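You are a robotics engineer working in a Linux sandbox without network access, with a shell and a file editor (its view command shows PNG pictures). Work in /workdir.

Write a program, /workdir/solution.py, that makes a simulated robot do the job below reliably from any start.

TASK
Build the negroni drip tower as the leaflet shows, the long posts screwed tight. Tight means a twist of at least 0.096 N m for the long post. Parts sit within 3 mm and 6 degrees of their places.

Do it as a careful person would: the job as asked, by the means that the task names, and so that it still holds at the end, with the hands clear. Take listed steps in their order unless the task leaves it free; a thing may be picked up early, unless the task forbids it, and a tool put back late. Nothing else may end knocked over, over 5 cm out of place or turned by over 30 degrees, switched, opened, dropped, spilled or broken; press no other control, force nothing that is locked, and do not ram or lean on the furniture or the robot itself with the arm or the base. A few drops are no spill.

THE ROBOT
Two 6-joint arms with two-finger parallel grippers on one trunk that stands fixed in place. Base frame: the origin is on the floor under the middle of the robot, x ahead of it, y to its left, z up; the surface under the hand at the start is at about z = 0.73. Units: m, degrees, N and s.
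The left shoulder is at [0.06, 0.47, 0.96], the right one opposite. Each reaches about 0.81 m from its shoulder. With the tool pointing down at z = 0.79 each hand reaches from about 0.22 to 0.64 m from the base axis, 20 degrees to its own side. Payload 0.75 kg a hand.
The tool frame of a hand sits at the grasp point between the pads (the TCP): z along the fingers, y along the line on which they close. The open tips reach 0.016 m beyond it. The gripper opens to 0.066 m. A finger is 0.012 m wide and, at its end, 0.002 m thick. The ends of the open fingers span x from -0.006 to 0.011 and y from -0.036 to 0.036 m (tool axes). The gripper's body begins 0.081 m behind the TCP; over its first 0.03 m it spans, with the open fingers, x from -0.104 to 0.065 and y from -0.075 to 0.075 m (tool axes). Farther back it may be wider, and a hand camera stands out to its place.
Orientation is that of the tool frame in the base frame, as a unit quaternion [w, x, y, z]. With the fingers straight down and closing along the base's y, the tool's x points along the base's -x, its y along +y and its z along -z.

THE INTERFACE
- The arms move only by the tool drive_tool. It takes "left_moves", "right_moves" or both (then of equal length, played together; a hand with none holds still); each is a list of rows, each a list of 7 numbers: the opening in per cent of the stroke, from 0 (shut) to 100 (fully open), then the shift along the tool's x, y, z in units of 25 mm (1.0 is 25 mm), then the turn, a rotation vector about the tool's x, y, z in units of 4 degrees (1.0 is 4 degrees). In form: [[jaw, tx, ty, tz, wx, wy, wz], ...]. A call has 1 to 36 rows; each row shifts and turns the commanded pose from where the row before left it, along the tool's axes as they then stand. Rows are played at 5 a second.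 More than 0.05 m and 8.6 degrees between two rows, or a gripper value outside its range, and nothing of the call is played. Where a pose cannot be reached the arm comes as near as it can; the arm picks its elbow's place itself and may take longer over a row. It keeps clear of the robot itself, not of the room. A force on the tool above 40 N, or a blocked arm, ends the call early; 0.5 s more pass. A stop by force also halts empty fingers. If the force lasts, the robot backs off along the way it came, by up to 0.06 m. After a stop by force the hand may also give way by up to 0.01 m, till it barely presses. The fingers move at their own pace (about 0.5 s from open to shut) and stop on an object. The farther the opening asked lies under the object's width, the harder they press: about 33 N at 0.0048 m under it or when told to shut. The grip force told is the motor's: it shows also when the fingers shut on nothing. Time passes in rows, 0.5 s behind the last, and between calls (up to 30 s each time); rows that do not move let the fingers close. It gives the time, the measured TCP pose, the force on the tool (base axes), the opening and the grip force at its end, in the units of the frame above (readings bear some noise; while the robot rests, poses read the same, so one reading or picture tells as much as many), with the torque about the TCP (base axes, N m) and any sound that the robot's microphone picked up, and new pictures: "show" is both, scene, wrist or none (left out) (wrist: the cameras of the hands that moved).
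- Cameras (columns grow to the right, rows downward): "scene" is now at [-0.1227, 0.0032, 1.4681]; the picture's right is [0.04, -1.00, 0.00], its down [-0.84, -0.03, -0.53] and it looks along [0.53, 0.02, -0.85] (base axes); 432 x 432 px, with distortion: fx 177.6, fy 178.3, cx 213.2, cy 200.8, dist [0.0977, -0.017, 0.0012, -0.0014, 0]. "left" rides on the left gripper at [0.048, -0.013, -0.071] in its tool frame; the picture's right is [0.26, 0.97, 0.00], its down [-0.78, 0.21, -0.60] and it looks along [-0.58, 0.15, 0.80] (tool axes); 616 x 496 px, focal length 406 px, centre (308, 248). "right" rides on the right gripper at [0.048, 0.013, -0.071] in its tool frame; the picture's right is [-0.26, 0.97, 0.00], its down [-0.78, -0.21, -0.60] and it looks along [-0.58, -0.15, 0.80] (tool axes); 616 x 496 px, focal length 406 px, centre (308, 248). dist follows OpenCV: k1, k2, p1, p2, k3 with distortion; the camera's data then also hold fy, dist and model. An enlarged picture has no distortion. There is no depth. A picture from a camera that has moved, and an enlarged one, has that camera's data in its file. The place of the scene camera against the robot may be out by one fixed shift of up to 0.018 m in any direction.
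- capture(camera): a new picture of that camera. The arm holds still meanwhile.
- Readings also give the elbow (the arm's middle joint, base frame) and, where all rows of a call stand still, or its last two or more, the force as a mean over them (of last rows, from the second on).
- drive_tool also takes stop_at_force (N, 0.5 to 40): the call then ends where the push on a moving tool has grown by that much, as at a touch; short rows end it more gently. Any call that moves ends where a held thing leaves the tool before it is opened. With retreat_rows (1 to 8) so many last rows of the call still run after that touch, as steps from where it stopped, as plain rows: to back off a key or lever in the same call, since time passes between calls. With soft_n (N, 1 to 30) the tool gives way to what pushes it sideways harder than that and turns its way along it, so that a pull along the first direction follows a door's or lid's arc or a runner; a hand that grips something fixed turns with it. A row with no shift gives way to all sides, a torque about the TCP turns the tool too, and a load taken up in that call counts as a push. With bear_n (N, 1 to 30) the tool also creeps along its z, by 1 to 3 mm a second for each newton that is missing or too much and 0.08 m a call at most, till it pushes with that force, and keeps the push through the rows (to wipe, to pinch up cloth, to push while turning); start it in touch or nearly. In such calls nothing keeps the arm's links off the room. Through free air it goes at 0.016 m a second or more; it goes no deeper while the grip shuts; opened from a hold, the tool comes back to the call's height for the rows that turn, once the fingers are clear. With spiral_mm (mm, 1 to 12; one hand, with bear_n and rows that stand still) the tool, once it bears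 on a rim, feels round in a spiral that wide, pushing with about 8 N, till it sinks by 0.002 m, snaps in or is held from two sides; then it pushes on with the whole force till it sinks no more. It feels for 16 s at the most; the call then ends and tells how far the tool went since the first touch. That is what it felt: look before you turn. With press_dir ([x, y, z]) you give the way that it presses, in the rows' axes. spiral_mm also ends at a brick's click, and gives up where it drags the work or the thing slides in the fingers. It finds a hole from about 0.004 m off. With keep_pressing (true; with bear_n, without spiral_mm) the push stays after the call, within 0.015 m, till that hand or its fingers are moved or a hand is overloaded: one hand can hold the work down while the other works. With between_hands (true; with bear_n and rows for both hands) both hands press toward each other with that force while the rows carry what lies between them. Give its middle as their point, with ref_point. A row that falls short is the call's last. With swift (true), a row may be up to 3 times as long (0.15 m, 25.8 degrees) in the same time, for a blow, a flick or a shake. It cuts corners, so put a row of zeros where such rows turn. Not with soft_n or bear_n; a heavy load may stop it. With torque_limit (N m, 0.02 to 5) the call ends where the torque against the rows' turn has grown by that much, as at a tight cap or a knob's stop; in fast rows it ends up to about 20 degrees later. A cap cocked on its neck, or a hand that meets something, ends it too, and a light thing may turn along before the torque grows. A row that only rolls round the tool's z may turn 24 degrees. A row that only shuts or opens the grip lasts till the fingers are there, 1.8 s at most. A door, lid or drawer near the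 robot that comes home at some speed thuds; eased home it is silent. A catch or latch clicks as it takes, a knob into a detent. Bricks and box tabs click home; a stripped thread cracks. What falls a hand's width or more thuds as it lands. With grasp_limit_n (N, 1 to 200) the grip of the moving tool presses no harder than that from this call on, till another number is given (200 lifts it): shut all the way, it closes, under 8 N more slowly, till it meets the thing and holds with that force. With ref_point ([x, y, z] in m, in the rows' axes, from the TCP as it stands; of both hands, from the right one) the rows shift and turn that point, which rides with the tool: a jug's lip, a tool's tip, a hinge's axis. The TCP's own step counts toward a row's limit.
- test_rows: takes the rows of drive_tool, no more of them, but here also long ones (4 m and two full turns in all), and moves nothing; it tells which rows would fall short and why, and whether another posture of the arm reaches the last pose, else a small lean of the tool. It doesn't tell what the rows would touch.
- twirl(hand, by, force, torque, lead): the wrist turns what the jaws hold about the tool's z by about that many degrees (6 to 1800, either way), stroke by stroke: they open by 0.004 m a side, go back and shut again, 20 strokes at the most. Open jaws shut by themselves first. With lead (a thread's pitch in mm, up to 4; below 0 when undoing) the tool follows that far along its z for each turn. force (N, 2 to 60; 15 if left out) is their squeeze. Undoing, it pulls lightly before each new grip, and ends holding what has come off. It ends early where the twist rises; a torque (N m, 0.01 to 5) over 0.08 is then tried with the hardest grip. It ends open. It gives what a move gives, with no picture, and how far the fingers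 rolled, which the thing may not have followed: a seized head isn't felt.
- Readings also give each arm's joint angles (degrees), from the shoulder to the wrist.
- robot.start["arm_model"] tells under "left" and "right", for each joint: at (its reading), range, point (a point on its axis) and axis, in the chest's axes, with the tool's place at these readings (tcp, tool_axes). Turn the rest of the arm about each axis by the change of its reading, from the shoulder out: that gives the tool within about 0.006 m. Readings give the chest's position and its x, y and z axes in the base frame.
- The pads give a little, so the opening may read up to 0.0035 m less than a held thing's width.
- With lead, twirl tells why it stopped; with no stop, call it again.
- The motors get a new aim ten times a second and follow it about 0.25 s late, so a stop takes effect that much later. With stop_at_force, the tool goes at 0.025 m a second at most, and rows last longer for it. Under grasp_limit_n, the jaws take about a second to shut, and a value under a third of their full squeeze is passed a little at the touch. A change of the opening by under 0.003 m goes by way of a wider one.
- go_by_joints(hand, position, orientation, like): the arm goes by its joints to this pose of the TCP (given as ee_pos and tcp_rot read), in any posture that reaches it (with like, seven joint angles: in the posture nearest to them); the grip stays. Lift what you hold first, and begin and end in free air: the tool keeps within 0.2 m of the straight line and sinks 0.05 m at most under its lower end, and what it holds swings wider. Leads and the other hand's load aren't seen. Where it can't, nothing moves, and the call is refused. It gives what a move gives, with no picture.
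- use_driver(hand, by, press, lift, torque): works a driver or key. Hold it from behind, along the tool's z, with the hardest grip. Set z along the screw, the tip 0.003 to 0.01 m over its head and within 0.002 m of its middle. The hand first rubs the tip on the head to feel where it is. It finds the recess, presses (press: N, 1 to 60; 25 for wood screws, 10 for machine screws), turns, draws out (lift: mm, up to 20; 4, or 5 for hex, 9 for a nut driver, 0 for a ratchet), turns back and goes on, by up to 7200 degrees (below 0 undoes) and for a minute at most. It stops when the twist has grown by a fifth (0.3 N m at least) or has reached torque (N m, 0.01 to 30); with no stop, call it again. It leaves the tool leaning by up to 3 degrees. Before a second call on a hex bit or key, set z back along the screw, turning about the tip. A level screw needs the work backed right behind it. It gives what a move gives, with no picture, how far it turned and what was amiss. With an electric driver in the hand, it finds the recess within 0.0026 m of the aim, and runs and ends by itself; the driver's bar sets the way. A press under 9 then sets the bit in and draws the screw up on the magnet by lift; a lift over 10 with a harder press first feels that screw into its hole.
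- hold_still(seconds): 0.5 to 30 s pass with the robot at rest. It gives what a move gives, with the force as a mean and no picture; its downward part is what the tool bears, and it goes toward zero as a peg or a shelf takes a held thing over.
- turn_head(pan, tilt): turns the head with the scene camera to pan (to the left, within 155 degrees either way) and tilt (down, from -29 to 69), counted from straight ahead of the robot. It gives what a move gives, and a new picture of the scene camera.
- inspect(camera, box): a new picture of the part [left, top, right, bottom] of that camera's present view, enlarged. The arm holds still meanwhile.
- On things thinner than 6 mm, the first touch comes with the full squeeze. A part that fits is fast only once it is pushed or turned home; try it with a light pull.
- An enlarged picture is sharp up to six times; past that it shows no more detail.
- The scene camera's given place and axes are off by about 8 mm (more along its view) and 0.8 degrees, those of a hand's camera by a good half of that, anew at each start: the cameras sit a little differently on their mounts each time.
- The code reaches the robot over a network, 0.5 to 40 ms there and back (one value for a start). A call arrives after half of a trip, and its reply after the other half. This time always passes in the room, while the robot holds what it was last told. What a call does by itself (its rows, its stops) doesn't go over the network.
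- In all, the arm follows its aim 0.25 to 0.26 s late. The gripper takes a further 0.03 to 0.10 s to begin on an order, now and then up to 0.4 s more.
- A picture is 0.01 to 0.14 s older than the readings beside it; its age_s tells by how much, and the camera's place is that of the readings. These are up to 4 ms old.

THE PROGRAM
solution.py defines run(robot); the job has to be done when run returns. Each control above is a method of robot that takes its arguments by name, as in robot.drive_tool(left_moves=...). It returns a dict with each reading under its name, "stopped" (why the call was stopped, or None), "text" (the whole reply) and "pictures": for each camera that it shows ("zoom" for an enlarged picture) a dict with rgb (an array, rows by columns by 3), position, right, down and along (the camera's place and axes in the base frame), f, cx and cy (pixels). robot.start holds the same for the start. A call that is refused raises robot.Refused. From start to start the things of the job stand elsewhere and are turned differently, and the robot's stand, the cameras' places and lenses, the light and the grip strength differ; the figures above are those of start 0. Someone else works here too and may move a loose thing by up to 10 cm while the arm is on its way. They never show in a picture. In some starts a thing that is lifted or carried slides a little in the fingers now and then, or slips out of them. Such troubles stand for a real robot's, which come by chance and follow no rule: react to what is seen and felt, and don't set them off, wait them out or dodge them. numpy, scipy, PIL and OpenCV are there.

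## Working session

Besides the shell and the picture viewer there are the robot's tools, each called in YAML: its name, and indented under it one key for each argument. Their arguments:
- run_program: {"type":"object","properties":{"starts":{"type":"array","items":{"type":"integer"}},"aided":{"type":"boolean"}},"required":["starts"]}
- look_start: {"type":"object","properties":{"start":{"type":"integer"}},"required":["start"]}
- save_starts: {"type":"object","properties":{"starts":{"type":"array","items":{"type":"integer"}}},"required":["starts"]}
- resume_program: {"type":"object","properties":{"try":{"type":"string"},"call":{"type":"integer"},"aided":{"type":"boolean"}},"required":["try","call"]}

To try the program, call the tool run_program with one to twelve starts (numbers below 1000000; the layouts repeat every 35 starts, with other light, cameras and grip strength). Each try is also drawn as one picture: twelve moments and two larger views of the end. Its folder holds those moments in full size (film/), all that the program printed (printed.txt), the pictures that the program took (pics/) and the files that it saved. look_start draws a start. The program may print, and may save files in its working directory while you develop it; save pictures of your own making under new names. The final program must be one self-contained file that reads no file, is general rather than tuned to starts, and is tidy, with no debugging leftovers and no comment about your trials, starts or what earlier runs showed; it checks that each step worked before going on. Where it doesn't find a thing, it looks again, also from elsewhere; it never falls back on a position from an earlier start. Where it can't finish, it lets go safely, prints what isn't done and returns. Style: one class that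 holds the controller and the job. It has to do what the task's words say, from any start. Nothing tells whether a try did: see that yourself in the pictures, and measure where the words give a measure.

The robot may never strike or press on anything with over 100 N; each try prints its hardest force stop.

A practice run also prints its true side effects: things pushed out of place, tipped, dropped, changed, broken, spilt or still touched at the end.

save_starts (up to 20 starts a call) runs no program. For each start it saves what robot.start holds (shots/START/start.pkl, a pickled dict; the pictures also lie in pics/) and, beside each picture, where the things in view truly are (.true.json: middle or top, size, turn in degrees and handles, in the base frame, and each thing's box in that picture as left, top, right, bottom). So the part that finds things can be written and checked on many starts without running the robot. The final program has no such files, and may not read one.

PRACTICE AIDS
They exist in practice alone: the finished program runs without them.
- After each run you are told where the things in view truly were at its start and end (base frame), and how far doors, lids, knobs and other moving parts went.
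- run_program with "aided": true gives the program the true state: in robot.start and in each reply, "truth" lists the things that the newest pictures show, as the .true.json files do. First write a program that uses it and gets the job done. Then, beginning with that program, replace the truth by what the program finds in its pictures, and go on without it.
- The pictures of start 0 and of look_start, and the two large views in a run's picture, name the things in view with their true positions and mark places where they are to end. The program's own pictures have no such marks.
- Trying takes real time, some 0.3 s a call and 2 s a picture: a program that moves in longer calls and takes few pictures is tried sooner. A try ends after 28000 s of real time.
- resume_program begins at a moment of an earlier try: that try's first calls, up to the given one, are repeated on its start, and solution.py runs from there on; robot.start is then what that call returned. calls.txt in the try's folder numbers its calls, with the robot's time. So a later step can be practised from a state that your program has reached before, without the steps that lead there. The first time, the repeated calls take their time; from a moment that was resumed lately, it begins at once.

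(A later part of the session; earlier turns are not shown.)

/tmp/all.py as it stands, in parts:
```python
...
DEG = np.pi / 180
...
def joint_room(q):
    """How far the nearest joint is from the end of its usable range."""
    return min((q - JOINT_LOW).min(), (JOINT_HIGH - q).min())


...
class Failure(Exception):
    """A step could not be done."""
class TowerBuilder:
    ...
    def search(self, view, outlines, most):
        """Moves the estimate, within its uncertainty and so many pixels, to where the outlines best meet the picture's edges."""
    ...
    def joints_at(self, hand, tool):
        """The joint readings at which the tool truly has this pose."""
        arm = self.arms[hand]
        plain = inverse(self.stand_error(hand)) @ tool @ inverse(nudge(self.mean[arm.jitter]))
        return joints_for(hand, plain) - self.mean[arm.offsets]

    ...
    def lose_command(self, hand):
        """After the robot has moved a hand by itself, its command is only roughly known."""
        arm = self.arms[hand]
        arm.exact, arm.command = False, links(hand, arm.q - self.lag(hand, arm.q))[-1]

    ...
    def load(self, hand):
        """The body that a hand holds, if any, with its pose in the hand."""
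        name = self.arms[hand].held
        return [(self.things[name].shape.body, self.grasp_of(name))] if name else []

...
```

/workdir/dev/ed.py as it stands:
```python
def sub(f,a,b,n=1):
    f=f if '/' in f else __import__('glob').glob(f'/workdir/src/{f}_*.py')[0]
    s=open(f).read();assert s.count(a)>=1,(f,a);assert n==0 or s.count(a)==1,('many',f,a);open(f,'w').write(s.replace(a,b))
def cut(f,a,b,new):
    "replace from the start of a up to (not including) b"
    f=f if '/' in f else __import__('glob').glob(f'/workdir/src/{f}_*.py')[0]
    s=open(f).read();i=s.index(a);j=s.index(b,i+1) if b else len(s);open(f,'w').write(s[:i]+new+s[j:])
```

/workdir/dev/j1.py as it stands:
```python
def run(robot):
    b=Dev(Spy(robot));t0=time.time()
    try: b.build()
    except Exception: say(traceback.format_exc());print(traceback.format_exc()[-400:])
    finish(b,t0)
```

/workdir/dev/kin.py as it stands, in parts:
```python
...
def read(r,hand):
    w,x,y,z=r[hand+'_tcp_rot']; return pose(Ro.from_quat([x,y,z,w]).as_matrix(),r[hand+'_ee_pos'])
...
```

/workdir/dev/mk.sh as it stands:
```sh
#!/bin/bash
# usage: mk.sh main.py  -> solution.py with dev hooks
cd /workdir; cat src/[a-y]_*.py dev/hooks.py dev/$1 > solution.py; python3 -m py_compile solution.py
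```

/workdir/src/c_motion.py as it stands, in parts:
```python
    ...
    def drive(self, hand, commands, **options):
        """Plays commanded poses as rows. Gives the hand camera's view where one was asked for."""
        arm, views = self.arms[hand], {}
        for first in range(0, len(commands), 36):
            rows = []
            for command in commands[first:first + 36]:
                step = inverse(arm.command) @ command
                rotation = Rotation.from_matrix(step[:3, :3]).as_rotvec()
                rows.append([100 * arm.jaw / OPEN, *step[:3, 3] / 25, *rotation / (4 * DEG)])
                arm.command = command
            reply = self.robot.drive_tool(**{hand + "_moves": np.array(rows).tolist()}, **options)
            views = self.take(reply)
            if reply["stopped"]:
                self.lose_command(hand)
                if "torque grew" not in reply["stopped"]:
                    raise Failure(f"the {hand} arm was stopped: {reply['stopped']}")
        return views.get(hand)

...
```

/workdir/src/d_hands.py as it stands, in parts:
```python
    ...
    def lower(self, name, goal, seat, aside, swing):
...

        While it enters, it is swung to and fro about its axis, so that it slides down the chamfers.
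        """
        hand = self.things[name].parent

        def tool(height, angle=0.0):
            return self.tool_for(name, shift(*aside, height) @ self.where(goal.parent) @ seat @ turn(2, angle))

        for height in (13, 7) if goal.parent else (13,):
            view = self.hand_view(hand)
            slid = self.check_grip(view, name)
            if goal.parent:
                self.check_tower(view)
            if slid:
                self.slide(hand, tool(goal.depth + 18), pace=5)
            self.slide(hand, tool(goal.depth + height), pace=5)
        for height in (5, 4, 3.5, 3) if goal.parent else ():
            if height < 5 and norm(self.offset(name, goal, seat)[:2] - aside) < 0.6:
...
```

run_program:
  starts: [15,19,4,36,37,44,14,46]
  aided: true

```text
start 15: the program ran to its end; ended at 1520 s after 700 calls; force stops 0; side effects: none; picture: runs/039_start15/film.png
truly, at the start (base frame, m): tower base middle [0.386, 0.028, 0.743], turned -94.0 degrees; short post middle [0.538, 0.265, 0.801], turned -67.0 degrees; finial middle [0.535, -0.055, 0.743], turned -104.0 degrees; short post middle [0.561, 0.21, 0.801], turned -67.0 degrees; finial middle [0.284, 0.085, 0.743], turned -76.0 degrees; dark shelf middle [0.243, 0.248, 0.749], turned -87.0 degrees; pale shelf middle [0.343, 0.254, 0.749], turned -87.0 degrees; flask middle [0.614, -0.018, 0.763], turned 167.0 degrees; copper funnel middle [0.554, -0.346, 0.746], turned 54.0 degrees; infusion chamber middle [0.547, -0.142, 0.758], turned -179.0 degrees; peel basket middle [0.344, -0.198, 0.748], turned -79.0 degrees; drip spreader middle [0.274, -0.118, 0.737], turned 17.0 degrees; drip valve middle [0.276, -0.39, 0.751], turned -120.0 degrees; reservoir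 middle [0.425, -0.446, 0.755], turned -13.0 degrees; reservoir lid middle [0.256, -0.286, 0.743], turned 4.0 degrees; long post middle [0.49, 0.375, 0.815], turned 113.0 degrees
truly, at the end (base frame, m): tower base middle [0.309, 0.051, 0.743], turned -94.0 degrees; short post middle [0.304, -0.015, 0.927], turned -109.0 degrees; finial middle [0.304, -0.015, 0.977], turned -78.0 degrees; short post middle [0.314, 0.117, 0.927], turned -110.0 degrees; finial middle [0.314, 0.117, 0.977], turned -34.0 degrees; dark shelf middle [0.309, 0.051, 0.873], turned -95.0 degrees; pale shelf middle [0.309, 0.051, 0.959], turned 86.0 degrees; flask middle [0.309, 0.05, 0.783], turned 135.0 degrees; copper funnel middle [0.309, 0.05, 0.816], turned 81.0 degrees; infusion chamber middle [0.308, 0.05, 0.886], turned -153.0 degrees; peel basket middle [0.308, 0.051, 0.905], turned -117.0 degrees; drip spreader middle [0.309, 0.051, 0.925], turned -31.0 degrees; drip valve middle [0.303, 0.052, 0.967], turned -95.0 degrees; reservoir middle [0.309, 0.051, 1.004], turned -105.0 degrees; reservoir lid middle [0.309, 0.051, 1.04], turned -75.0 degrees; long post middle [0.304, -0.015, 0.819], turned 74.0 degrees
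The tower is built.

start 19: the program ran to its end; ended at 1703 s after 762 calls; force stops 0; side effects: none; picture: runs/039_start19/film.png
truly, at the start (base frame, m): tower base middle [0.516, -0.022, 0.743], turned 148.0 degrees; short post middle [0.646, 0.202, 0.801], turned -114.0 degrees; finial middle [0.353, 0.018, 0.743], turned -105.0 degrees; short post middle [0.622, 0.147, 0.801], turned -114.0 degrees; finial middle [0.31, 0.003, 0.743], turned -61.0 degrees; dark shelf middle [0.356, 0.246, 0.749], turned -91.0 degrees; pale shelf middle [0.456, 0.245, 0.749], turned -91.0 degrees; flask middle [0.339, 0.1, 0.763], turned -24.0 degrees; copper funnel middle [0.348, -0.369, 0.746], turned 93.0 degrees; infusion chamber middle [0.439, -0.297, 0.758], turned -35.0 degrees; peel basket middle [0.328, -0.09, 0.748], turned 49.0 degrees; drip spreader middle [0.289, -0.207, 0.737], turned -10.0 degrees; drip valve middle [0.49, -0.456, 0.751], turned 35.0 degrees; reservoir middle [0.636, -0.39, 0.757], turned 90.0 degrees; reservoir lid middle [0.452, -0.186, 0.743], turned -113.0 degrees; long post middle [0.695, 0.311, 0.815], turned 66.0 degrees
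truly, at the end (base frame, m): tower base middle [0.342, 0.016, 0.743], turned 144.0 degrees; short post middle [0.395, -0.023, 0.927], turned -126.0 degrees; finial middle [0.395, -0.023, 0.977], turned -112.0 degrees; short post middle [0.289, 0.055, 0.927], turned -142.0 degrees; finial middle [0.289, 0.055, 0.977], turned -19.0 degrees; dark shelf middle [0.342, 0.016, 0.873], turned -36.0 degrees; pale shelf middle [0.342, 0.016, 0.959], turned -36.0 degrees; flask middle [0.341, 0.016, 0.783], turned -60.0 degrees; copper funnel middle [0.341, 0.016, 0.816], turned 87.0 degrees; infusion chamber middle [0.341, 0.017, 0.886], turned -26.0 degrees; peel basket middle [0.341, 0.017, 0.905], turned 89.0 degrees; drip spreader middle [0.34, 0.017, 0.925], turned -91.0 degrees; drip valve middle [0.345, 0.02, 0.967], turned 143.0 degrees; reservoir middle [0.342, 0.016, 1.004], turned 173.0 degrees; reservoir lid middle [0.342, 0.016, 1.04], turned -122.0 degrees; long post middle [0.395, -0.023, 0.819], turned 23.0 degrees
The tower is built.

start 4: the program ran to its end; ended at 1381 s after 623 calls; force stops 0; side effects: none; picture: runs/039_start4/film.png
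truly, at the start (base frame, m): tower base middle [0.42, -0.1, 0.743], turned -90.0 degrees; short post middle [0.487, 0.148, 0.801], turned -87.0 degrees; short post middle [0.491, 0.088, 0.801], turned -87.0 degrees; finial middle [0.386, -0.285, 0.743], turned -138.0 degrees; dark shelf middle [0.293, 0.171, 0.749], turned -99.0 degrees; pale shelf middle [0.392, 0.155, 0.749], turned -99.0 degrees; flask middle [0.404, -0.394, 0.763], turned -101.0 degrees; copper funnel middle [0.513, -0.007, 0.746], turned 84.0 degrees; infusion chamber middle [0.281, -0.041, 0.758], turned 121.0 degrees; peel basket middle [0.283, -0.244, 0.748], turned -4.0 degrees; drip spreader middle [0.552, -0.589, 0.737], turned -75.0 degrees; drip valve middle [0.331, -0.428, 0.751], turned 87.0 degrees; reservoir middle [0.525, -0.186, 0.76], turned -95.0 degrees; reservoir lid middle [0.356, -0.617, 0.743], turned 85.0 degrees; long post middle [0.481, 0.267, 0.815], turned 93.0 degrees; long post middle [0.484, 0.208, 0.815], turned 93.0 degrees
truly, at the end (base frame, m): tower base middle [0.29, -0.044, 0.743], turned -93.0 degrees; short post middle [0.287, -0.109, 0.927], turned -123.0 degrees; finial middle [0.287, -0.109, 0.977], turned 133.0 degrees; short post middle [0.293, 0.022, 0.927], turned -108.0 degrees; finial middle [0.293, 0.022, 0.977], turned -50.0 degrees; dark shelf middle [0.29, -0.044, 0.873], turned -93.0 degrees; pale shelf middle [0.29, -0.044, 0.959], turned -93.0 degrees; flask middle [0.291, -0.043, 0.783], turned -61.0 degrees; copper funnel middle [0.291, -0.043, 0.816], turned 38.0 degrees; infusion chamber middle [0.29, -0.044, 0.886], turned 119.0 degrees; peel basket middle [0.29, -0.043, 0.905], turned 15.0 degrees; drip spreader middle [0.29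, -0.043, 0.925], turned 12.0 degrees; drip valve middle [0.285, -0.044, 0.967], turned -91.0 degrees; reservoir middle [0.29, -0.044, 1.004], turned -67.0 degrees; reservoir lid middle [0.29, -0.044, 1.04], turned -128.0 degrees; long post middle [0.287, -0.109, 0.819], turned 51.0 degrees
The tower is built.

start 36: the program ran to its end; ended at 1854 s after 874 calls; force stops 0; side effects: none; picture: runs/039_start36/film.png
truly, at the start (base frame, m): tower base middle [0.469, 0.071, 0.743], turned -89.0 degrees; short post middle [0.641, 0.263, 0.801], turned -84.0 degrees; finial middle [0.31, 0.062, 0.743], turned -50.0 degrees; short post middle [0.648, 0.204, 0.801], turned -84.0 degrees; finial middle [0.474, -0.09, 0.743], turned -33.0 degrees; dark shelf middle [0.348, 0.29, 0.749], turned -50.0 degrees; pale shelf middle [0.425, 0.353, 0.749], turned -50.0 degrees; flask middle [0.38, -0.108, 0.763], turned 161.0 degrees; copper funnel middle [0.425, -0.424, 0.746], turned -11.0 degrees; infusion chamber middle [0.609, 0.105, 0.758], turned 32.0 degrees; peel basket middle [0.327, -0.021, 0.748], turned -109.0 degrees; drip spreader middle [0.304, -0.176, 0.737], turned -89.0 degrees; drip valve middle [0.293, -0.093, 0.751], turned 163.0 degrees; reservoir middle [0.627, -0.163, 0.757], turned 102.0 degrees; reservoir lid middle [0.337, -0.286, 0.743], turned 135.0 degrees; long post middle [0.628, 0.382, 0.815], turned 96.0 degrees
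truly, at the end (base frame, m): tower base middle [0.297, 0.036, 0.743], turned -92.0 degrees; short post middle [0.294, -0.03, 0.927], turned -134.0 degrees; finial middle [0.299, 0.101, 0.977], turned -20.0 degrees; short post middle [0.299, 0.102, 0.927], turned -137.0 degrees; finial middle [0.294, -0.03, 0.977], turned -6.0 degrees; dark shelf middle [0.297, 0.035, 0.873], turned -92.0 degrees; pale shelf middle [0.297, 0.036, 0.959], turned -92.0 degrees; flask middle [0.297, 0.037, 0.783], turned -33.0 degrees; copper funnel middle [0.297, 0.037, 0.816], turned 28.0 degrees; infusion chamber middle [0.296, 0.035, 0.886], turned 16.0 degrees; peel basket middle [0.297, 0.035, 0.905], turned -141.0 degrees; drip spreader middle [0.297, 0.036, 0.925], turned -153.0 degrees; drip valve middle [0.292, 0.036, 0.967], turned -95.0 degrees; reservoir middle [0.297, 0.035, 1.004], turned -155.0 degrees; reservoir lid middle [0.298, 0.035, 1.04], turned 71.0 degrees; long post middle [0.294, -0.03, 0.819], turned 58.0 degrees
The tower is built.

start 37: the program ran to its end; ended at 1519 s after 734 calls; force stops 0; side effects: none; picture: runs/039_start37/film.png
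truly, at the start (base frame, m): tower base middle [0.46, -0.105, 0.743], turned -82.0 degrees; short post middle [0.561, 0.181, 0.801], turned -80.0 degrees; finial middle [0.337, -0.203, 0.743], turned -166.0 degrees; short post middle [0.571, 0.122, 0.801], turned -80.0 degrees; dark shelf middle [0.349, 0.181, 0.749], turned -97.0 degrees; pale shelf middle [0.449, 0.169, 0.749], turned -97.0 degrees; flask middle [0.602, -0.173, 0.763], turned -132.0 degrees; copper funnel middle [0.337, -0.248, 0.746], turned -176.0 degrees; infusion chamber middle [0.438, -0.278, 0.758], turned -9.0 degrees; peel basket middle [0.332, 0.019, 0.748], turned 139.0 degrees; drip spreader middle [0.444, -0.388, 0.737], turned 156.0 degrees; drip valve middle [0.536, -0.58, 0.751], turned 5.0 degrees; reservoir middle [0.442, -0.368, 0.775], turned 46.0 degrees; reservoir lid middle [0.334, -0.342, 0.743], turned 120.0 degrees; long post middle [0.541, 0.299, 0.815], turned 100.0 degrees; long post middle [0.551, 0.24, 0.815], turned 100.0 degrees
truly, at the end (base frame, m): tower base middle [0.316, -0.024, 0.743], turned -83.0 degrees; short post middle [0.324, -0.09, 0.927], turned -112.0 degrees; finial middle [0.308, 0.041, 0.977], turned 132.0 degrees; short post middle [0.308, 0.041, 0.927], turned -97.0 degrees; finial middle [0.324, -0.09, 0.977], turned -96.0 degrees; dark shelf middle [0.316, -0.025, 0.873], turned -83.0 degrees; pale shelf middle [0.317, -0.025, 0.959], turned -83.0 degrees; flask middle [0.316, -0.024, 0.783], turned -138.0 degrees; copper funnel middle [0.316, -0.024, 0.816], turned -170.0 degrees; infusion chamber middle [0.316, -0.025, 0.886], turned -7.0 degrees; peel basket middle [0.316, -0.025, 0.905], turned 145.0 degrees; drip spreader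 middle [0.316, -0.025, 0.925], turned -99.0 degrees; drip valve middle [0.311, -0.025, 0.967], turned -86.0 degrees; reservoir middle [0.316, -0.025, 1.004], turned 80.0 degrees; reservoir lid middle [0.315, -0.025, 1.04], turned -98.0 degrees; long post middle [0.324, -0.09, 0.819], turned 39.0 degrees
The tower is built.

start 44: the program ran to its end; ended at 1501 s after 659 calls; force stops 0; side effects: none; picture: runs/039_start44/film.png
truly, at the start (base frame, m): tower base middle [0.383, 0.005, 0.743], turned -82.0 degrees; short post middle [0.588, 0.213, 0.801], turned -72.0 degrees; finial middle [0.268, -0.067, 0.743], turned -25.0 degrees; short post middle [0.606, 0.156, 0.801], turned -72.0 degrees; finial middle [0.229, -0.071, 0.743], turned 24.0 degrees; dark shelf middle [0.348, 0.228, 0.749], turned -89.0 degrees; pale shelf middle [0.448, 0.23, 0.749], turned -89.0 degrees; flask middle [0.375, -0.169, 0.763], turned 85.0 degrees; copper funnel middle [0.537, -0.065, 0.746], turned 37.0 degrees; infusion chamber middle [0.387, -0.276, 0.758], turned -26.0 degrees; peel basket middle [0.279, -0.183, 0.748], turned -7.0 degrees; drip spreader middle [0.342, -0.498, 0.737], turned 58.0 degrees; drip valve middle [0.34, -0.404, 0.746], turned 124.0 degrees; reservoir middle [0.576, -0.375, 0.755], turned 154.0 degrees; reservoir lid middle [0.24, -0.429, 0.743], turned -31.0 degrees; long post middle [0.551, 0.327, 0.815], turned 108.0 degrees
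truly, at the end (base frame, m): tower base middle [0.356, 0.015, 0.743], turned -82.0 degrees; short post middle [0.366, -0.051, 0.927], turned -112.0 degrees; finial middle [0.366, -0.051, 0.977], turned 55.0 degrees; short post middle [0.347, 0.08, 0.927], turned -97.0 degrees; finial middle [0.346, 0.08, 0.977], turned -74.0 degrees; dark shelf middle [0.356, 0.014, 0.873], turned -82.0 degrees; pale shelf middle [0.356, 0.015, 0.959], turned -82.0 degrees; flask middle [0.356, 0.014, 0.783], turned 92.0 degrees; copper funnel middle [0.357, 0.014, 0.816], turned -1.0 degrees; infusion chamber middle [0.356, 0.014, 0.886], turned 72.0 degrees; peel basket middle [0.356, 0.014, 0.905], turned -84.0 degrees; drip spreader middle [0.357, 0.014, 0.925], turned -100.0 degrees; drip valve middle [0.351, 0.015, 0.967], turned -82.0 degrees; reservoir middle [0.357, 0.015, 1.004], turned -69.0 degrees; reservoir lid middle [0.356, 0.015, 1.04], turned -172.0 degrees; long post middle [0.366, -0.051, 0.819], turned 69.0 degrees
The tower is built.

start 14: the program ran to its end; ended at 1619 s after 717 calls; force stops 0; side effects: none; picture: runs/039_start14/film.png
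truly, at the start (base frame, m): tower base middle [0.344, 0.125, 0.743], turned -179.0 degrees; short post middle [0.614, 0.278, 0.801], turned -124.0 degrees; finial middle [0.39, 0.031, 0.743], turned 133.0 degrees; short post middle [0.58, 0.229, 0.801], turned -124.0 degrees; finial middle [0.374, -0.011, 0.743], turned -132.0 degrees; dark shelf middle [0.359, 0.419, 0.749], turned -118.0 degrees; pale shelf middle [0.447, 0.372, 0.749], turned -118.0 degrees; flask middle [0.398, -0.151, 0.763], turned 43.0 degrees; copper funnel middle [0.603, 0.082, 0.746], turned 159.0 degrees; infusion chamber middle [0.461, -0.013, 0.758], turned -36.0 degrees; peel basket middle [0.298, -0.229, 0.748], turned 166.0 degrees; drip spreader middle [0.278, -0.085, 0.737], turned -57.0 degrees; drip valve middle [0.395, -0.356, 0.751], turned -123.0 degrees; reservoir middle [0.599, -0.287, 0.756], turned 83.0 degrees; reservoir lid middle [0.284, -0.003, 0.743], turned -75.0 degrees; long post middle [0.682, 0.377, 0.815], turned 56.0 degrees
truly, at the end (base frame, m): tower base middle [0.331, 0.084, 0.743], turned -176.0 degrees; short post middle [0.265, 0.08, 0.927], turned -133.0 degrees; finial middle [0.397, 0.088, 0.977], turned 166.0 degrees; short post middle [0.397, 0.088, 0.927], turned -132.0 degrees; finial middle [0.265, 0.08, 0.977], turned -159.0 degrees; dark shelf middle [0.331, 0.084, 0.873], turned -176.0 degrees; pale shelf middle [0.332, 0.084, 0.959], turned -177.0 degrees; flask middle [0.332, 0.083, 0.783], turned -15.0 degrees; infusion chamber middle [0.33, 0.084, 0.886], turned -16.0 degrees; peel basket middle [0.33, 0.084, 0.905], turned 101.0 degrees; drip spreader middle [0.33, 0.084, 0.925], turned -23.0 degrees; drip valve middle [0.331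, 0.089, 0.967], turned -174.0 degrees; reservoir middle [0.331, 0.084, 1.004], turned 169.0 degrees; reservoir lid middle [0.331, 0.085, 1.04], turned -109.0 degrees; long post middle [0.265, 0.08, 0.819], turned -13.0 degrees; long post middle [0.397, 0.088, 0.819], turned 11.0 degrees
The tower is built.

start 46: the program ran to its end; ended at 1439 s after 672 calls; force stops 0; side effects: none; picture: runs/039_start46/film.png
truly, at the start (base frame, m): tower base middle [0.527, 0.058, 0.743], turned 56.0 degrees; short post middle [0.618, 0.294, 0.801], turned -79.0 degrees; finial middle [0.379, -0.244, 0.743], turned 35.0 degrees; short post middle [0.63, 0.235, 0.801], turned -79.0 degrees; finial middle [0.436, -0.127, 0.743], turned -96.0 degrees; dark shelf middle [0.404, 0.358, 0.749], turned -98.0 degrees; pale shelf middle [0.503, 0.344, 0.749], turned -98.0 degrees; flask middle [0.318, 0.087, 0.763], turned -51.0 degrees; copper funnel middle [0.312, 0.01, 0.746], turned -31.0 degrees; infusion chamber middle [0.303, -0.36, 0.758], turned -89.0 degrees; peel basket middle [0.365, -0.125, 0.748], turned 107.0 degrees; drip spreader middle [0.346, -0.006, 0.737], turned -3.0 degrees; drip valve middle [0.338, -0.425, 0.751], turned -167.0 degrees; reservoir middle [0.558, -0.389, 0.773], turned -163.0 degrees; reservoir lid middle [0.294, -0.278, 0.743], turned -148.0 degrees; long post middle [0.595, 0.412, 0.815], turned 101.0 degrees
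truly, at the end (base frame, m): tower base middle [0.353, 0.033, 0.743], turned 59.0 degrees; short post middle [0.319, -0.023, 0.927], turned -136.0 degrees; finial middle [0.387, 0.089, 0.977], turned -71.0 degrees; short post middle [0.387, 0.09, 0.927], turned -106.0 degrees; finial middle [0.32, -0.023, 0.977], turned -82.0 degrees; dark shelf middle [0.353, 0.033, 0.873], turned -121.0 degrees; pale shelf middle [0.353, 0.033, 0.959], turned -121.0 degrees; flask middle [0.354, 0.032, 0.783], turned -80.0 degrees; copper funnel middle [0.354, 0.033, 0.816], turned -47.0 degrees; infusion chamber middle [0.353, 0.032, 0.886], turned -150.0 degrees; peel basket middle [0.353, 0.033, 0.905], turned 93.0 degrees; drip spreader middle [0.353, 0.032, 0.925], turned -4.0 degrees; drip valve middle [0.358, 0.03, 0.967], turned 59.0 degrees; reservoir middle [0.353, 0.032, 1.004], turned -164.0 degrees; reservoir lid middle [0.353, 0.032, 1.04], turned 120.0 degrees; long post middle [0.319, -0.023, 0.819], turned 68.0 degrees
The tower is built.
```

```bash
cd /workdir; rm -rf /tmp/src_v8; cp -r src /tmp/src_v8; for k in 15 19 4 36 37 44 14 46; do echo "== $k"; grep "^!!\|^END\|^OFF\|misfit\|thud\|roll 10" runs/039_start$k/log.txt | cut -c1-175 | awk '/roll 10/{printf "%s ",$4; r=1; next} {if(r){print ""; r=0}; print}'; done
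```

```text
== 15
0.199 0.212 0.282 0.304 0.266 0.325 
END calls 698 pics 190 cpu 122 wall 2134 undone [] MB 380
OFF ['long post[5 4 1] t0 y0(old)', 'valve[-1 -6  0] t0 y89']
== 19
  misfit long post 1 0.73 [1.6 -0.8 -1.8 y60 t0.9]
  misfit long post 1 0.73 [1.6 -0.8 -1.8 y60 t0.9]
0.188 0.288 0.152 0.171 0.092 0.328 
  misfit spreader 0.72 [1.8 0.3 -0.8 y135 t0.3]
  misfit spreader 0.72 [1.8 0.3 -0.8 y135 t0.3]
  misfit valve 2.09 [0.2 0.3 -0.2 y-82 t0.6]
END calls 760 pics 216 cpu 125 wall 2319 undone [] MB 369
OFF ['spreader[2 0 0] t0 y0', 'valve[ 0 -5  0] t0 y89']
== 4
0.326 0.237 0.255 0.193 0.249 0.233 
  misfit flask 0.77 [-0.2 -0.6 1.9 y-45 t0.6]
  misfit flask 0.77 [-0.2 -0.6 1.9 y-45 t0.6]
  misfit basket 0.75 [-0.2 0.4 -1.9 y-75 t0.8]
  misfit basket 0.75 [-0.2 0.4 -1.9 y-75 t0.8]
END calls 621 pics 176 cpu 99 wall 2006 undone [] MB 382
OFF ['valve[ 0 -5  0] t0 y-88']
== 36
0.220 0.299 0.210 0.147 0.333 0.238 
  CALL 332 drive_tool | stopped in row 11 (right hand): the held thing left the tool; the commanded pose is now the measured one | right joints allow a turn about the tool's z
!! call 332 install['flask'] Failure the right arm was stopped: stopped in row 11 (right hand): the held thing left the tool; the commanded pose is now the measured one ['inst
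!! call 446 install['flask'] Failure the flask does not go into its place ['install', 'place']
END calls 872 pics 258 cpu 147 wall 2772 undone [] MB 370
OFF ['valve[ 0 -5  0] t0 y87']
== 37
0.245 0.174 0.209 0.187 0.269 0.132 
!! call 548 pick['finial 1'] Failure the left arm was stopped: stopped in row 7 (left hand): the held thing left the tool; the commanded pose is now the measured one ['pick', 
END calls 732 pics 219 cpu 123 wall 2197 undone [] MB 364
OFF ['valve[ 0 -5  0] t0 y87']
== 44
0.161 0.298 0.116 0.302 0.186 0.284 
END calls 657 pics 190 cpu 127 wall 2099 undone [] MB 366
OFF ['long post[ 0  3 15] t1 y0(old)', 'valve[-1 -5  0] t0 y-90']
== 14
0.260 0.131 0.321 0.227 0.319 0.138 
  misfit valve 0.85 [0.7 -0.1 -1.6 y93 t0.5]
  misfit valve 0.85 [0.7 -0.1 -1.6 y93 t0.5]
END calls 715 pics 198 cpu 118 wall 2327 undone [] MB 354
OFF ['valve[ 0 -5  0] t0 y-88']
== 46
0.115 0.182 0.233 0.112 0.232 0.187 
END calls 670 pics 185 cpu 104 wall 2061 undone [] MB 385
OFF ['valve[ 0 -6  0] t0 y-90']
```

```bash
cd /workdir && grep -v "^  go\|^  see" runs/039_start36/log.txt | sed -n "/call 332/,/install..funnel/p" | cut -c1-150; ls runs/039_start36/vw | grep -v after | awk '$1>"0345" && $1<"0480"' | tr '\n' ' ' | sed 's/.pkl//g'
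```

```text
!! call 332 install['flask'] Failure the right arm was stopped: stopped in row 11 (right hand): the held thing left the tool; the commanded pose is no
withdraw[] call 332 t=869.8 cpu=82
survey[] call 337 t=881.4 cpu=82
  find_all 348 missing []
  ex 351 flask [ 415 -126  758] err[  6 -10   1] t90/90
  find_all 351 missing []
scan[2] call 351 t=907.0 cpu=98
work[] call 351 t=907.0 cpu=98
install['flask'] call 351 t=907.0 cpu=102
  held right tilt 60 gap 22.6 cost 14
  CALL 367 drive_tool | None | right hand out of reach, approached as far as the arm can: row 2 (row 2: joint 2 at its end (1 is at the shoulder); sho
  lower 368 flask 19.5
  CALL 369 drive_tool | None | right hand out of reach, approached as far as the arm can: row 1 (row 1: joint 2 at its end (1 is at the shoulder); sho
  CALL 378 drive_tool | None | right hand out of reach, approached as far as the arm can: row 2 (row 2: joint 2 at its end (1 is at the shoulder); sho
  CALL 380 drive_tool | None | right hand out of reach, approached as far as the arm can: row 1 (row 1: joint 2 at its end (1 is at the shoulder); sho
  lower 381 flask 14.3
  CALL 382 drive_tool | None | right hand out of reach, approached as far as the arm can: row 1 (row 1: joint 2 at its end (1 is at the shoulder); sho
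  CALL 391 drive_tool | None | right hand out of reach, approached as far as the arm can: row 1 (row 1: joint 2 at its end (1 is at the shoulder); sho
  slid 392 flask [9.3 0.4 71.8 y3 t116.7]
  CALL 393 drive_tool | None | right hand out of reach, approached as far as the arm can: row 1 (row 1: joint 2 at its end (1 is at the shoulder); sho
  lower 394 flask 5.2
  CALL 397 drive_tool | None | right hand out of reach, approached as far as the arm can: row 1 (row 1: joint 2 at its end (1 is at the shoulder); sho
  CALL 399 drive_tool | None | right hand out of reach, approached as far as the arm can: row 1 (row 1: joint 2 at its end (1 is at the shoulder); sho
  CALL 404 drive_tool | None | right hand out of reach, approached as far as the arm can: row 1 (row 1: joint 2 at its end (1 is at the shoulder); sho
  lower 405 flask 38.7
  CALL 406 drive_tool | None | right hand out of reach, approached as far as the arm can: row 1 (row 1: joint 2 at its end (1 is at the shoulder); sho
  lower 418 flask 24.7
  lower 431 flask 24.6
  slid 433 flask [9.5 0.4 76.2 y2 t117.4]
  lower 445 flask 21.7
!! call 446 install['flask'] Failure the flask does not go into its place ['install', 'place']
withdraw[] call 446 t=1044.5 cpu=106
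put_down['flask'] call 449 t=1048.3 cpu=106
  lower 455 flask 0.1
survey[] call 460 t=1073.2 cpu=107
  find_all 471 missing []
  find_all 471 missing []
scan[2] call 471 t=None cpu=109
work[] call 471 t=None cpu=109
install['flask'] call 471 t=None cpu=113
  held right tilt 0 gap 22.6 cost 1
  slid 478 flask [-0.1 3.9 77.7 y-89 t179.8]
  lower 486 flask 1.5
  seat 489 flask [305  29 783] err[ 8 -7  0] t0/0
install['funnel'] call 489 t=1116.6 cpu=114
0348_pano 0351 0353 0359 0362 0364 0368 0370 0372 0379 0381 0383 0385 0392 0394 0396 0398 0405 0407 0409 0416 0418 0420 0422 0429 0431 0433 0436 0443 0445 0450 0452 0455 0458 0471_pano 0473 0478 
```

```bash
cd /workdir && grep "^  go 3[67][0-9]\|CALL 36[79]" runs/039_start36/log.txt | cut -c1-260; python3 - <<'EOF'
import pickle
s=pickle.load(open('/workdir/shots/0/start.pkl','rb'));print([(j['range']) for j in s['arm_model']['right']['joints']] if 'joints' in s['arm_model']['right'] else s['arm_model']['right'].keys())
EOF
grep -h "out of reach" runs/03[3-9]*/log.txt | sed 's/.*row [0-9]*: //' | cut -c1-40 | sort | uniq -c
```

```text
  go 361 r 57 q [  48   62   48   55   91 -114] err [-0.88 -3.7  -6.51] 1.04 F [ -9.6 -10.6   2.1] gap 22.6
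  go 363 r 1 q [  48   63   48   55   91 -115] err [ 1.46 -0.64 -1.22] 0.65 F [ -8.7 -10.    2.1] gap 22.6
  go 365 r 1 q [  48   63   47   55   91 -116] err [ 0.09 -0.78 -1.13] 0.13 F [-10.3 -11.    2.4] gap 22.6
  go 366 r 1 q [  48   64   47   55   91 -116] err [ 0.5  -0.36  0.27] 0.08 F [-11.1 -10.9   3.1] gap 22.6
  CALL 367 drive_tool | None | right hand out of reach, approached as far as the arm can: row 2 (row 2: joint 2 at its end (1 is at the shoulder); short by 0.007 m and 1.0 degrees) | right joints allow a turn about the tool's z of: [280.0, -60.0]
  go 367 r 16 q [  48   65   47   55   90 -116] err [ 3.57  2.66 20.24] 6.30 F [-12.3 -12.9   2. ] gap 22.6
  CALL 369 drive_tool | None | right hand out of reach, approached as far as the arm can: row 1 (row 1: joint 2 at its end (1 is at the shoulder); short by 0.029 m and 5.0 degrees) | right joints allow a turn about the tool's z of: [280.0, -60.0]
  go 369 r 1 q [  48   70   33   53  100 -113] err [-0.11 -1.03  4.26] 1.37 F [ -9.8 -10.8  -0.4] gap 22.6
  go 371 r 5 q [  48   63   48   55   91 -115] err [-1.35 -2.39 -7.79] 1.50 F [14.4 14.9 -7.2] gap 22.6
  go 373 r 1 q [  48   63   48   55   91 -116] err [-1.34 -1.43 -5.54] 0.97 F [11.  11.2 -6.8] gap 22.6
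  go 374 r 1 q [  48   63   48   55   90 -116] err [-1.13 -1.11 -3.41] 0.83 F [ 7.8  8.8 -4.6] gap 22.6
  go 375 r 1 q [  48   64   48   55   90 -116] err [-0.82 -0.8  -1.7 ] 0.80 F [-3.1 -3.3 -2.6] gap 22.6
  go 376 r 1 q [  48   64   48   55   90 -116] err [-0.72 -0.6  -0.89] 0.67 F [ 6.2  6.7 -4.4] gap 22.6
  go 377 r 1 q [  48   64   48   55   90 -116] err [-0.62 -0.59 -0.17] 0.67 F [ 5.1  5.1 -4. ] gap 22.6
  go 378 r 16 q [  48   65   47   55   90 -117] err [-0.56 -1.    6.2 ] 6.35 F [-3.3 -3.9  4.5] gap 22.6
dict_keys(['at', 'range', 'point', 'axis', 'slides', 'tcp', 'tool_axes'])
     11 joint 2 at its end (1 is at the shoulder
```

```bash
cd /workdir && python3 - <<'EOF'
import pickle
s=pickle.load(open('/workdir/shots/0/start.pkl','rb'));print(s['arm_model']['right']['range'],s['arm_model']['right']['at'])
EOF
grep "^  go 3[89][0-9]\|^  go 4[0-4]" runs/039_start36/log.txt | cut -c1-130 | awk 'NR%2==0' | head -30; grep -h "^  go" runs/03[3-9]*/log.txt | python3 -c "
import sys,re,numpy as np
Q=np.array([[int(x) for x in re.search(r'q \[([^\]]*)\]',l)[1].split()] for l in sys.stdin if ' q [' in l]);print(len(Q));print(np.percentile(Q,[0,.1,1,99,99.9,100],axis=0))"
```

```text
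[[-175.0, 175.0], [-104.0, 70.0], [0.0, 0.0], [2.0, 178.0], [-175.0, 175.0], [-105.0, 126.0], [-175.0, 175.0]] [53.41, 23.59, 0.0, 74.71, 0.04, 82.65, 53.1]
  go 42 r 19 q [56 22 88 15 31 92] err [ 0.37 -0.07 -1.41] 0.61 F [ 5.   9.1 -0.9] gap 66.0
  go 380 r 16 q [  48   64   49   55   90 -117] err [-0.26  0.02 15.08] 8.14 F [-11.8 -12.7   2.7] gap 22.6
  go 384 r 7 q [  48   62   49   55   91 -116] err [ -0.77  -2.59 -12.35] 1.21 F [13.  13.8 -5.2] gap 22.6
  go 387 r 1 q [  48   63   49   55   90 -116] err [ 1.17 -1.78 -4.31] 1.10 F [-4.5 -5.3  0. ] gap 22.6
  go 389 r 1 q [  48   63   49   55   90 -116] err [ 1.98 -0.77 -1.69] 1.15 F [ 5.8  6.4 -0.5] gap 22.6
  go 391 r 16 q [  48   64   48   55   90 -117] err [0.75 1.72 6.  ] 5.24 F [-9.  -8.2  9.3] gap 22.8
  go 395 r 2 q [  48   67   38   53   98 -114] err [-7.68  1.83 16.09] 6.51 F [-4.7 -5.   1.4] gap 22.6
  go 399 r 9 q [  47   65   47   57   92 -117] err [-11.46   0.72  34.13] 16.21 F [-7.9 -9.1  0.5] gap 22.6
  go 401 r 1 q [  47   65   47   57   92 -117] err [-10.63  -0.79  30.94] 16.39 F [-6.  -6.3 -0.6] gap 22.6
  go 403 r 1 q [  47   65   47   57   92 -117] err [-10.32  -0.88  31.24] 16.54 F [ 6.4  7.2 -1. ] gap 22.6
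  go 406 r 2 q [  51   73   24   47  106 -112] err [-1.65 -3.07 19.91] 2.23 F [-0.5 -0.5 -1.8] gap 22.6
  go 410 r 9 q [  47   64   48   57   91 -118] err [-0.15 -3.43 32.64] 2.89 F [-0.3 -1.3  1.2] gap 22.6
  go 412 r 1 q [  47   64   48   57   91 -118] err [-0.53 -2.99 26.96] 2.35 F [-0.5 -0.2  1.6] gap 22.6
  go 414 r 1 q [  47   65   48   57   91 -118] err [ 2.37 -1.58 26.47] 2.56 F [-10.7 -10.4   1.6] gap 22.6
  go 417 r 16 q [  46   65   50   57   91 -120] err [-0.19 -5.23 25.95] 2.35 F [-10.4 -11.5   2.1] gap 22.6
  go 421 r 4 q [  47   64   48   57   92 -117] err [ 1.86 -2.25 25.52] 1.87 F [-0.2  0.   1.6] gap 22.6
  go 424 r 1 q [  47   65   47   57   92 -118] err [ 1.43 -2.56 25.8 ] 2.31 F [2.4 2.1 1.7] gap 22.6
  go 426 r 1 q [  47   65   47   57   92 -118] err [ 1.64 -2.75 26.  ] 2.31 F [ 0.4 -0.3  1.5] gap 22.6
  go 428 r 16 q [  47   66   47   57   91 -118] err [-0.1  -6.86 25.86] 2.40 F [-11.4 -11.1   1.8] gap 22.6
  go 432 r 1 q [  46   61   51   55   93 -119] err [ 0.02 -5.17  6.17] 1.96 F [ 1.1  0.9 -5.5] gap 22.6
  go 435 r 5 q [  47   63   47   57   92 -116] err [ 0.66 -3.61 23.32] 2.18 F [-6.2 -6.9  1.5] gap 22.6
  go 438 r 1 q [  47   64   47   57   92 -116] err [ 1.95 -2.22 25.92] 2.46 F [0.6 1.5 1.7] gap 22.6
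  go 440 r 1 q [  47   64   47   57   92 -116] err [ 1.06 -3.4  22.32] 2.05 F [-5.  -6.8  1.1] gap 22.6
  go 442 r 16 q [  47   66   47   57   91 -117] err [-0.78 -8.11 23.58] 2.47 F [-11.2 -10.7   1.7] gap 22.6
  go 446 r 1 q [  47   61   51   54   94 -118] err [-2.7  -8.5   8.01] 2.86 F [ 1.1  2.6 -5.3] gap 22.6
8101
[[ -56.   -49.    18.  -111.    14.  -164. ]
 [ -44.   -26.8   31.1  -87.    18.  -160. ]
 [ -29.   -21.    40.   -53.    24.  -150. ]
 [  71.    63.   137.    70.   101.   150. ]
 [  81.    67.   151.9   89.6  111.9  156. ]
 [  87.    73.   160.   104.   115.   158. ]]
```

```bash
cd /workdir && cat > /tmp/e.py <<'EOF'
exec(open('/workdir/dev/ed.py').read())
sub('c','''            if reply["stopped"]:
                self.lose_command(hand)
                if "torque grew" not in reply["stopped"]:
                    raise Failure(f"the {hand} arm was stopped: {reply['stopped']}")
''','''            if reply["stopped"] or "out of reach" in reply["text"]:
                self.lose_command(hand)
            if reply["stopped"] and "torque grew" not in reply["stopped"]:
                raise Failure(f"the {hand} arm was stopped: {reply['stopped']}")
''')
sub('d','''        for height in (13, 7) if goal.parent else (13,):
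''','''        while swing > 0.2 * DEG and min(joint_room(self.joints_at(hand, tool(0, way * swing))) for way in (-1, 1)) < 0:
            swing /= 2
        for height in (13, 7) if goal.parent else (13,):
''')
EOF
python3 /tmp/e.py; for d in runs/03[0-9]_start*; do s=$(grep "seat.*valve" $d/log.txt | tail -1 | sed 's/.*dyaw//'); e=$(grep "^OFF" $d/log.txt | grep -o "valve[^']*"); b=$(grep "misfit valve" $d/log.txt | tail -1 | cut -c15-); [ -n "$s" ] && echo "$d $s | $e | $b"; done
```

```text
runs/030_start0 -89.8 | valve[-1 -5  0] t0 y89 | 
runs/030_start5 88.4 | valve[ 0 -4  0] t0 y-88 | 
runs/030_start6 -89.5 | valve[ 2 -5  0] t0 y-90 | 
runs/033_start7 89.4 | valve[ 0 -6  0] t0 y-88 | 
runs/033_start8 86.6 | valve[ 1 -6  0] t0 y-87 | 
runs/034_start9 89.8 | valve[ 1 -5  0] t0 y-90 | 
runs/035_start10 -88.7 | valve[-2 -5  0] t0 y89 | 
runs/037_start11 -28.8 | valve[5 2 0] t0 y29 |  1.14 [0.6 0.1 -0.8 y-95 t0.7]
runs/037_start12 87.7 | valve[-1 -5  0] t0 y-87 |  0.92 [0.5 0.3 -0.0 y94 t1.7]
runs/037_start13 87.7 | valve[ 1 -5  0] t0 y-88 | 
runs/037_start16 89.4 | valve[-1 -5  0] t0 y-89 | 
runs/037_start17 88.5 | valve[ 0 -6  0] t0 y-89 | 
runs/037_start18 -89.7 | valve[ 0 -6  0] t0 y-90 | 
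runs/039_start14 86.8 | valve[ 0 -5  0] t0 y-88 |  0.85 [0.7 -0.1 -1.6 y93 t0.5]
runs/039_start15 -88.7 | valve[-1 -6  0] t0 y89 | 
runs/039_start19 -88.5 | valve[ 0 -5  0] t0 y89 |  2.09 [0.2 0.3 -0.2 y-82 t0.6]
runs/039_start36 -87.2 | valve[ 0 -5  0] t0 y87 | 
runs/039_start37 -87.1 | valve[ 0 -5  0] t0 y87 | 
runs/039_start4 88.5 | valve[ 0 -5  0] t0 y-88 | 
runs/039_start44 89.3 | valve[-1 -5  0] t0 y-90 | 
runs/039_start46 -89.8 | valve[ 0 -6  0] t0 y-90 | 
```

```bash
cd /workdir; dev/mk.sh j1.py; python3 dev/lint.py; awk 'length>130{print FILENAME": "FNR": "length}' src/*.py
```

```text
undefined set()
no attr set() unused methods set()
unused top set() lines 2344 long 4
src/b_sight.py: 383: 131
src/e_survey.py: 292: 136
src/e_survey.py: 401: 131
src/f_plans.py: 180: 132
```

```bash
cd /workdir && ls && wc -l src/*.py && cat dev/mk.sh && cat dev/j1.py && cat dev/lint.py && awk 'length>130 {print FILENAME": "FNR": "$0}' src/*.py
```

```text
__pycache__
dev
pano
pics
runs
shots
solution.py
src
start0
   444 src/a_geometry.py
   416 src/b_sight.py
   196 src/c_motion.py
   340 src/d_hands.py
   432 src/e_survey.py
   189 src/f_plans.py
   323 src/g_job.py
     4 src/z_run.py
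  2344 total
#!/bin/bash
# usage: mk.sh main.py  -> solution.py with dev hooks
cd /workdir; cat src/[a-y]_*.py dev/hooks.py dev/$1 > solution.py; python3 -m py_compile solution.py
def run(robot):
    b=Dev(Spy(robot));t0=time.time()
    try: b.build()
    except Exception: say(traceback.format_exc());print(traceback.format_exc()[-400:])
    finish(b,t0)
import ast,sys,glob,builtins,re
src=''.join(open(f).read() for f in sorted(glob.glob('/workdir/src/[a-z]_*.py')));T=ast.parse(src)
stored={n.id for n in ast.walk(T) if isinstance(n,ast.Name) and isinstance(n.ctx,ast.Store)}|{n.name for n in ast.walk(T) if isinstance(n,(ast.FunctionDef,ast.ClassDef))}|{n.arg for n in ast.walk(T) if isinstance(n,ast.arg)}|{(a.asname or a.name) for n in ast.walk(T) if isinstance(n,(ast.Import,ast.ImportFrom)) for a in n.names}|{n.name for n in ast.walk(T) if isinstance(n,ast.ExceptHandler)}
loaded={n.id for n in ast.walk(T) if isinstance(n,ast.Name) and isinstance(n.ctx,ast.Load)}
print('undefined',loaded-stored-set(dir(builtins)))
attrs={n.attr for n in ast.walk(T) if isinstance(n,ast.Attribute) and isinstance(n.ctx,ast.Load)}
C=[n for n in T.body if isinstance(n,ast.ClassDef)][-1];M={n.name for n in C.body if isinstance(n,ast.FunctionDef)}
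selfs=lambda ctx:{n.attr for n in ast.walk(T) if isinstance(n,ast.Attribute) and isinstance(n.value,ast.Name) and n.value.id=='self' and isinstance(n.ctx,ctx)}
print('no attr',selfs(ast.Load)-M-selfs(ast.Store),'unused methods',M-attrs-{'__init__'})
top={n.name for n in T.body if isinstance(n,ast.FunctionDef)}|{x.id for n in T.body if isinstance(n,ast.Assign) for x in ast.walk(n) if isinstance(x,ast.Name) and isinstance(x.ctx,ast.Store)}
print('unused top',top-loaded-{'run'},'lines',src.count('\n'),'long',sum(len(l)>130 for l in src.split('\n')))
src/b_sight.py: 383:             floor = np.linalg.inv(np.eye(6) + information @ (np.diag(np.square(MODEL_ERROR)) + np.outer(depth_error, depth_error)))
src/e_survey.py: 292:             if not attempt(lying, tilted(form.leanings, 12 if form.radius < 45 else 5), weight) and thing.hints and view.camera in SIDE:
src/e_survey.py: 401:             racked = name in RACKED and tilt_of(self.where(name)) < 3 * DEG and self.nearness(name, self.where(name), ["rack"]) < 3
src/f_plans.py: 180:                 cost += (strain + self.crowding(hand, readings, jaw, around[hand])) / 3 if readings and cost < best.cost else np.inf
```

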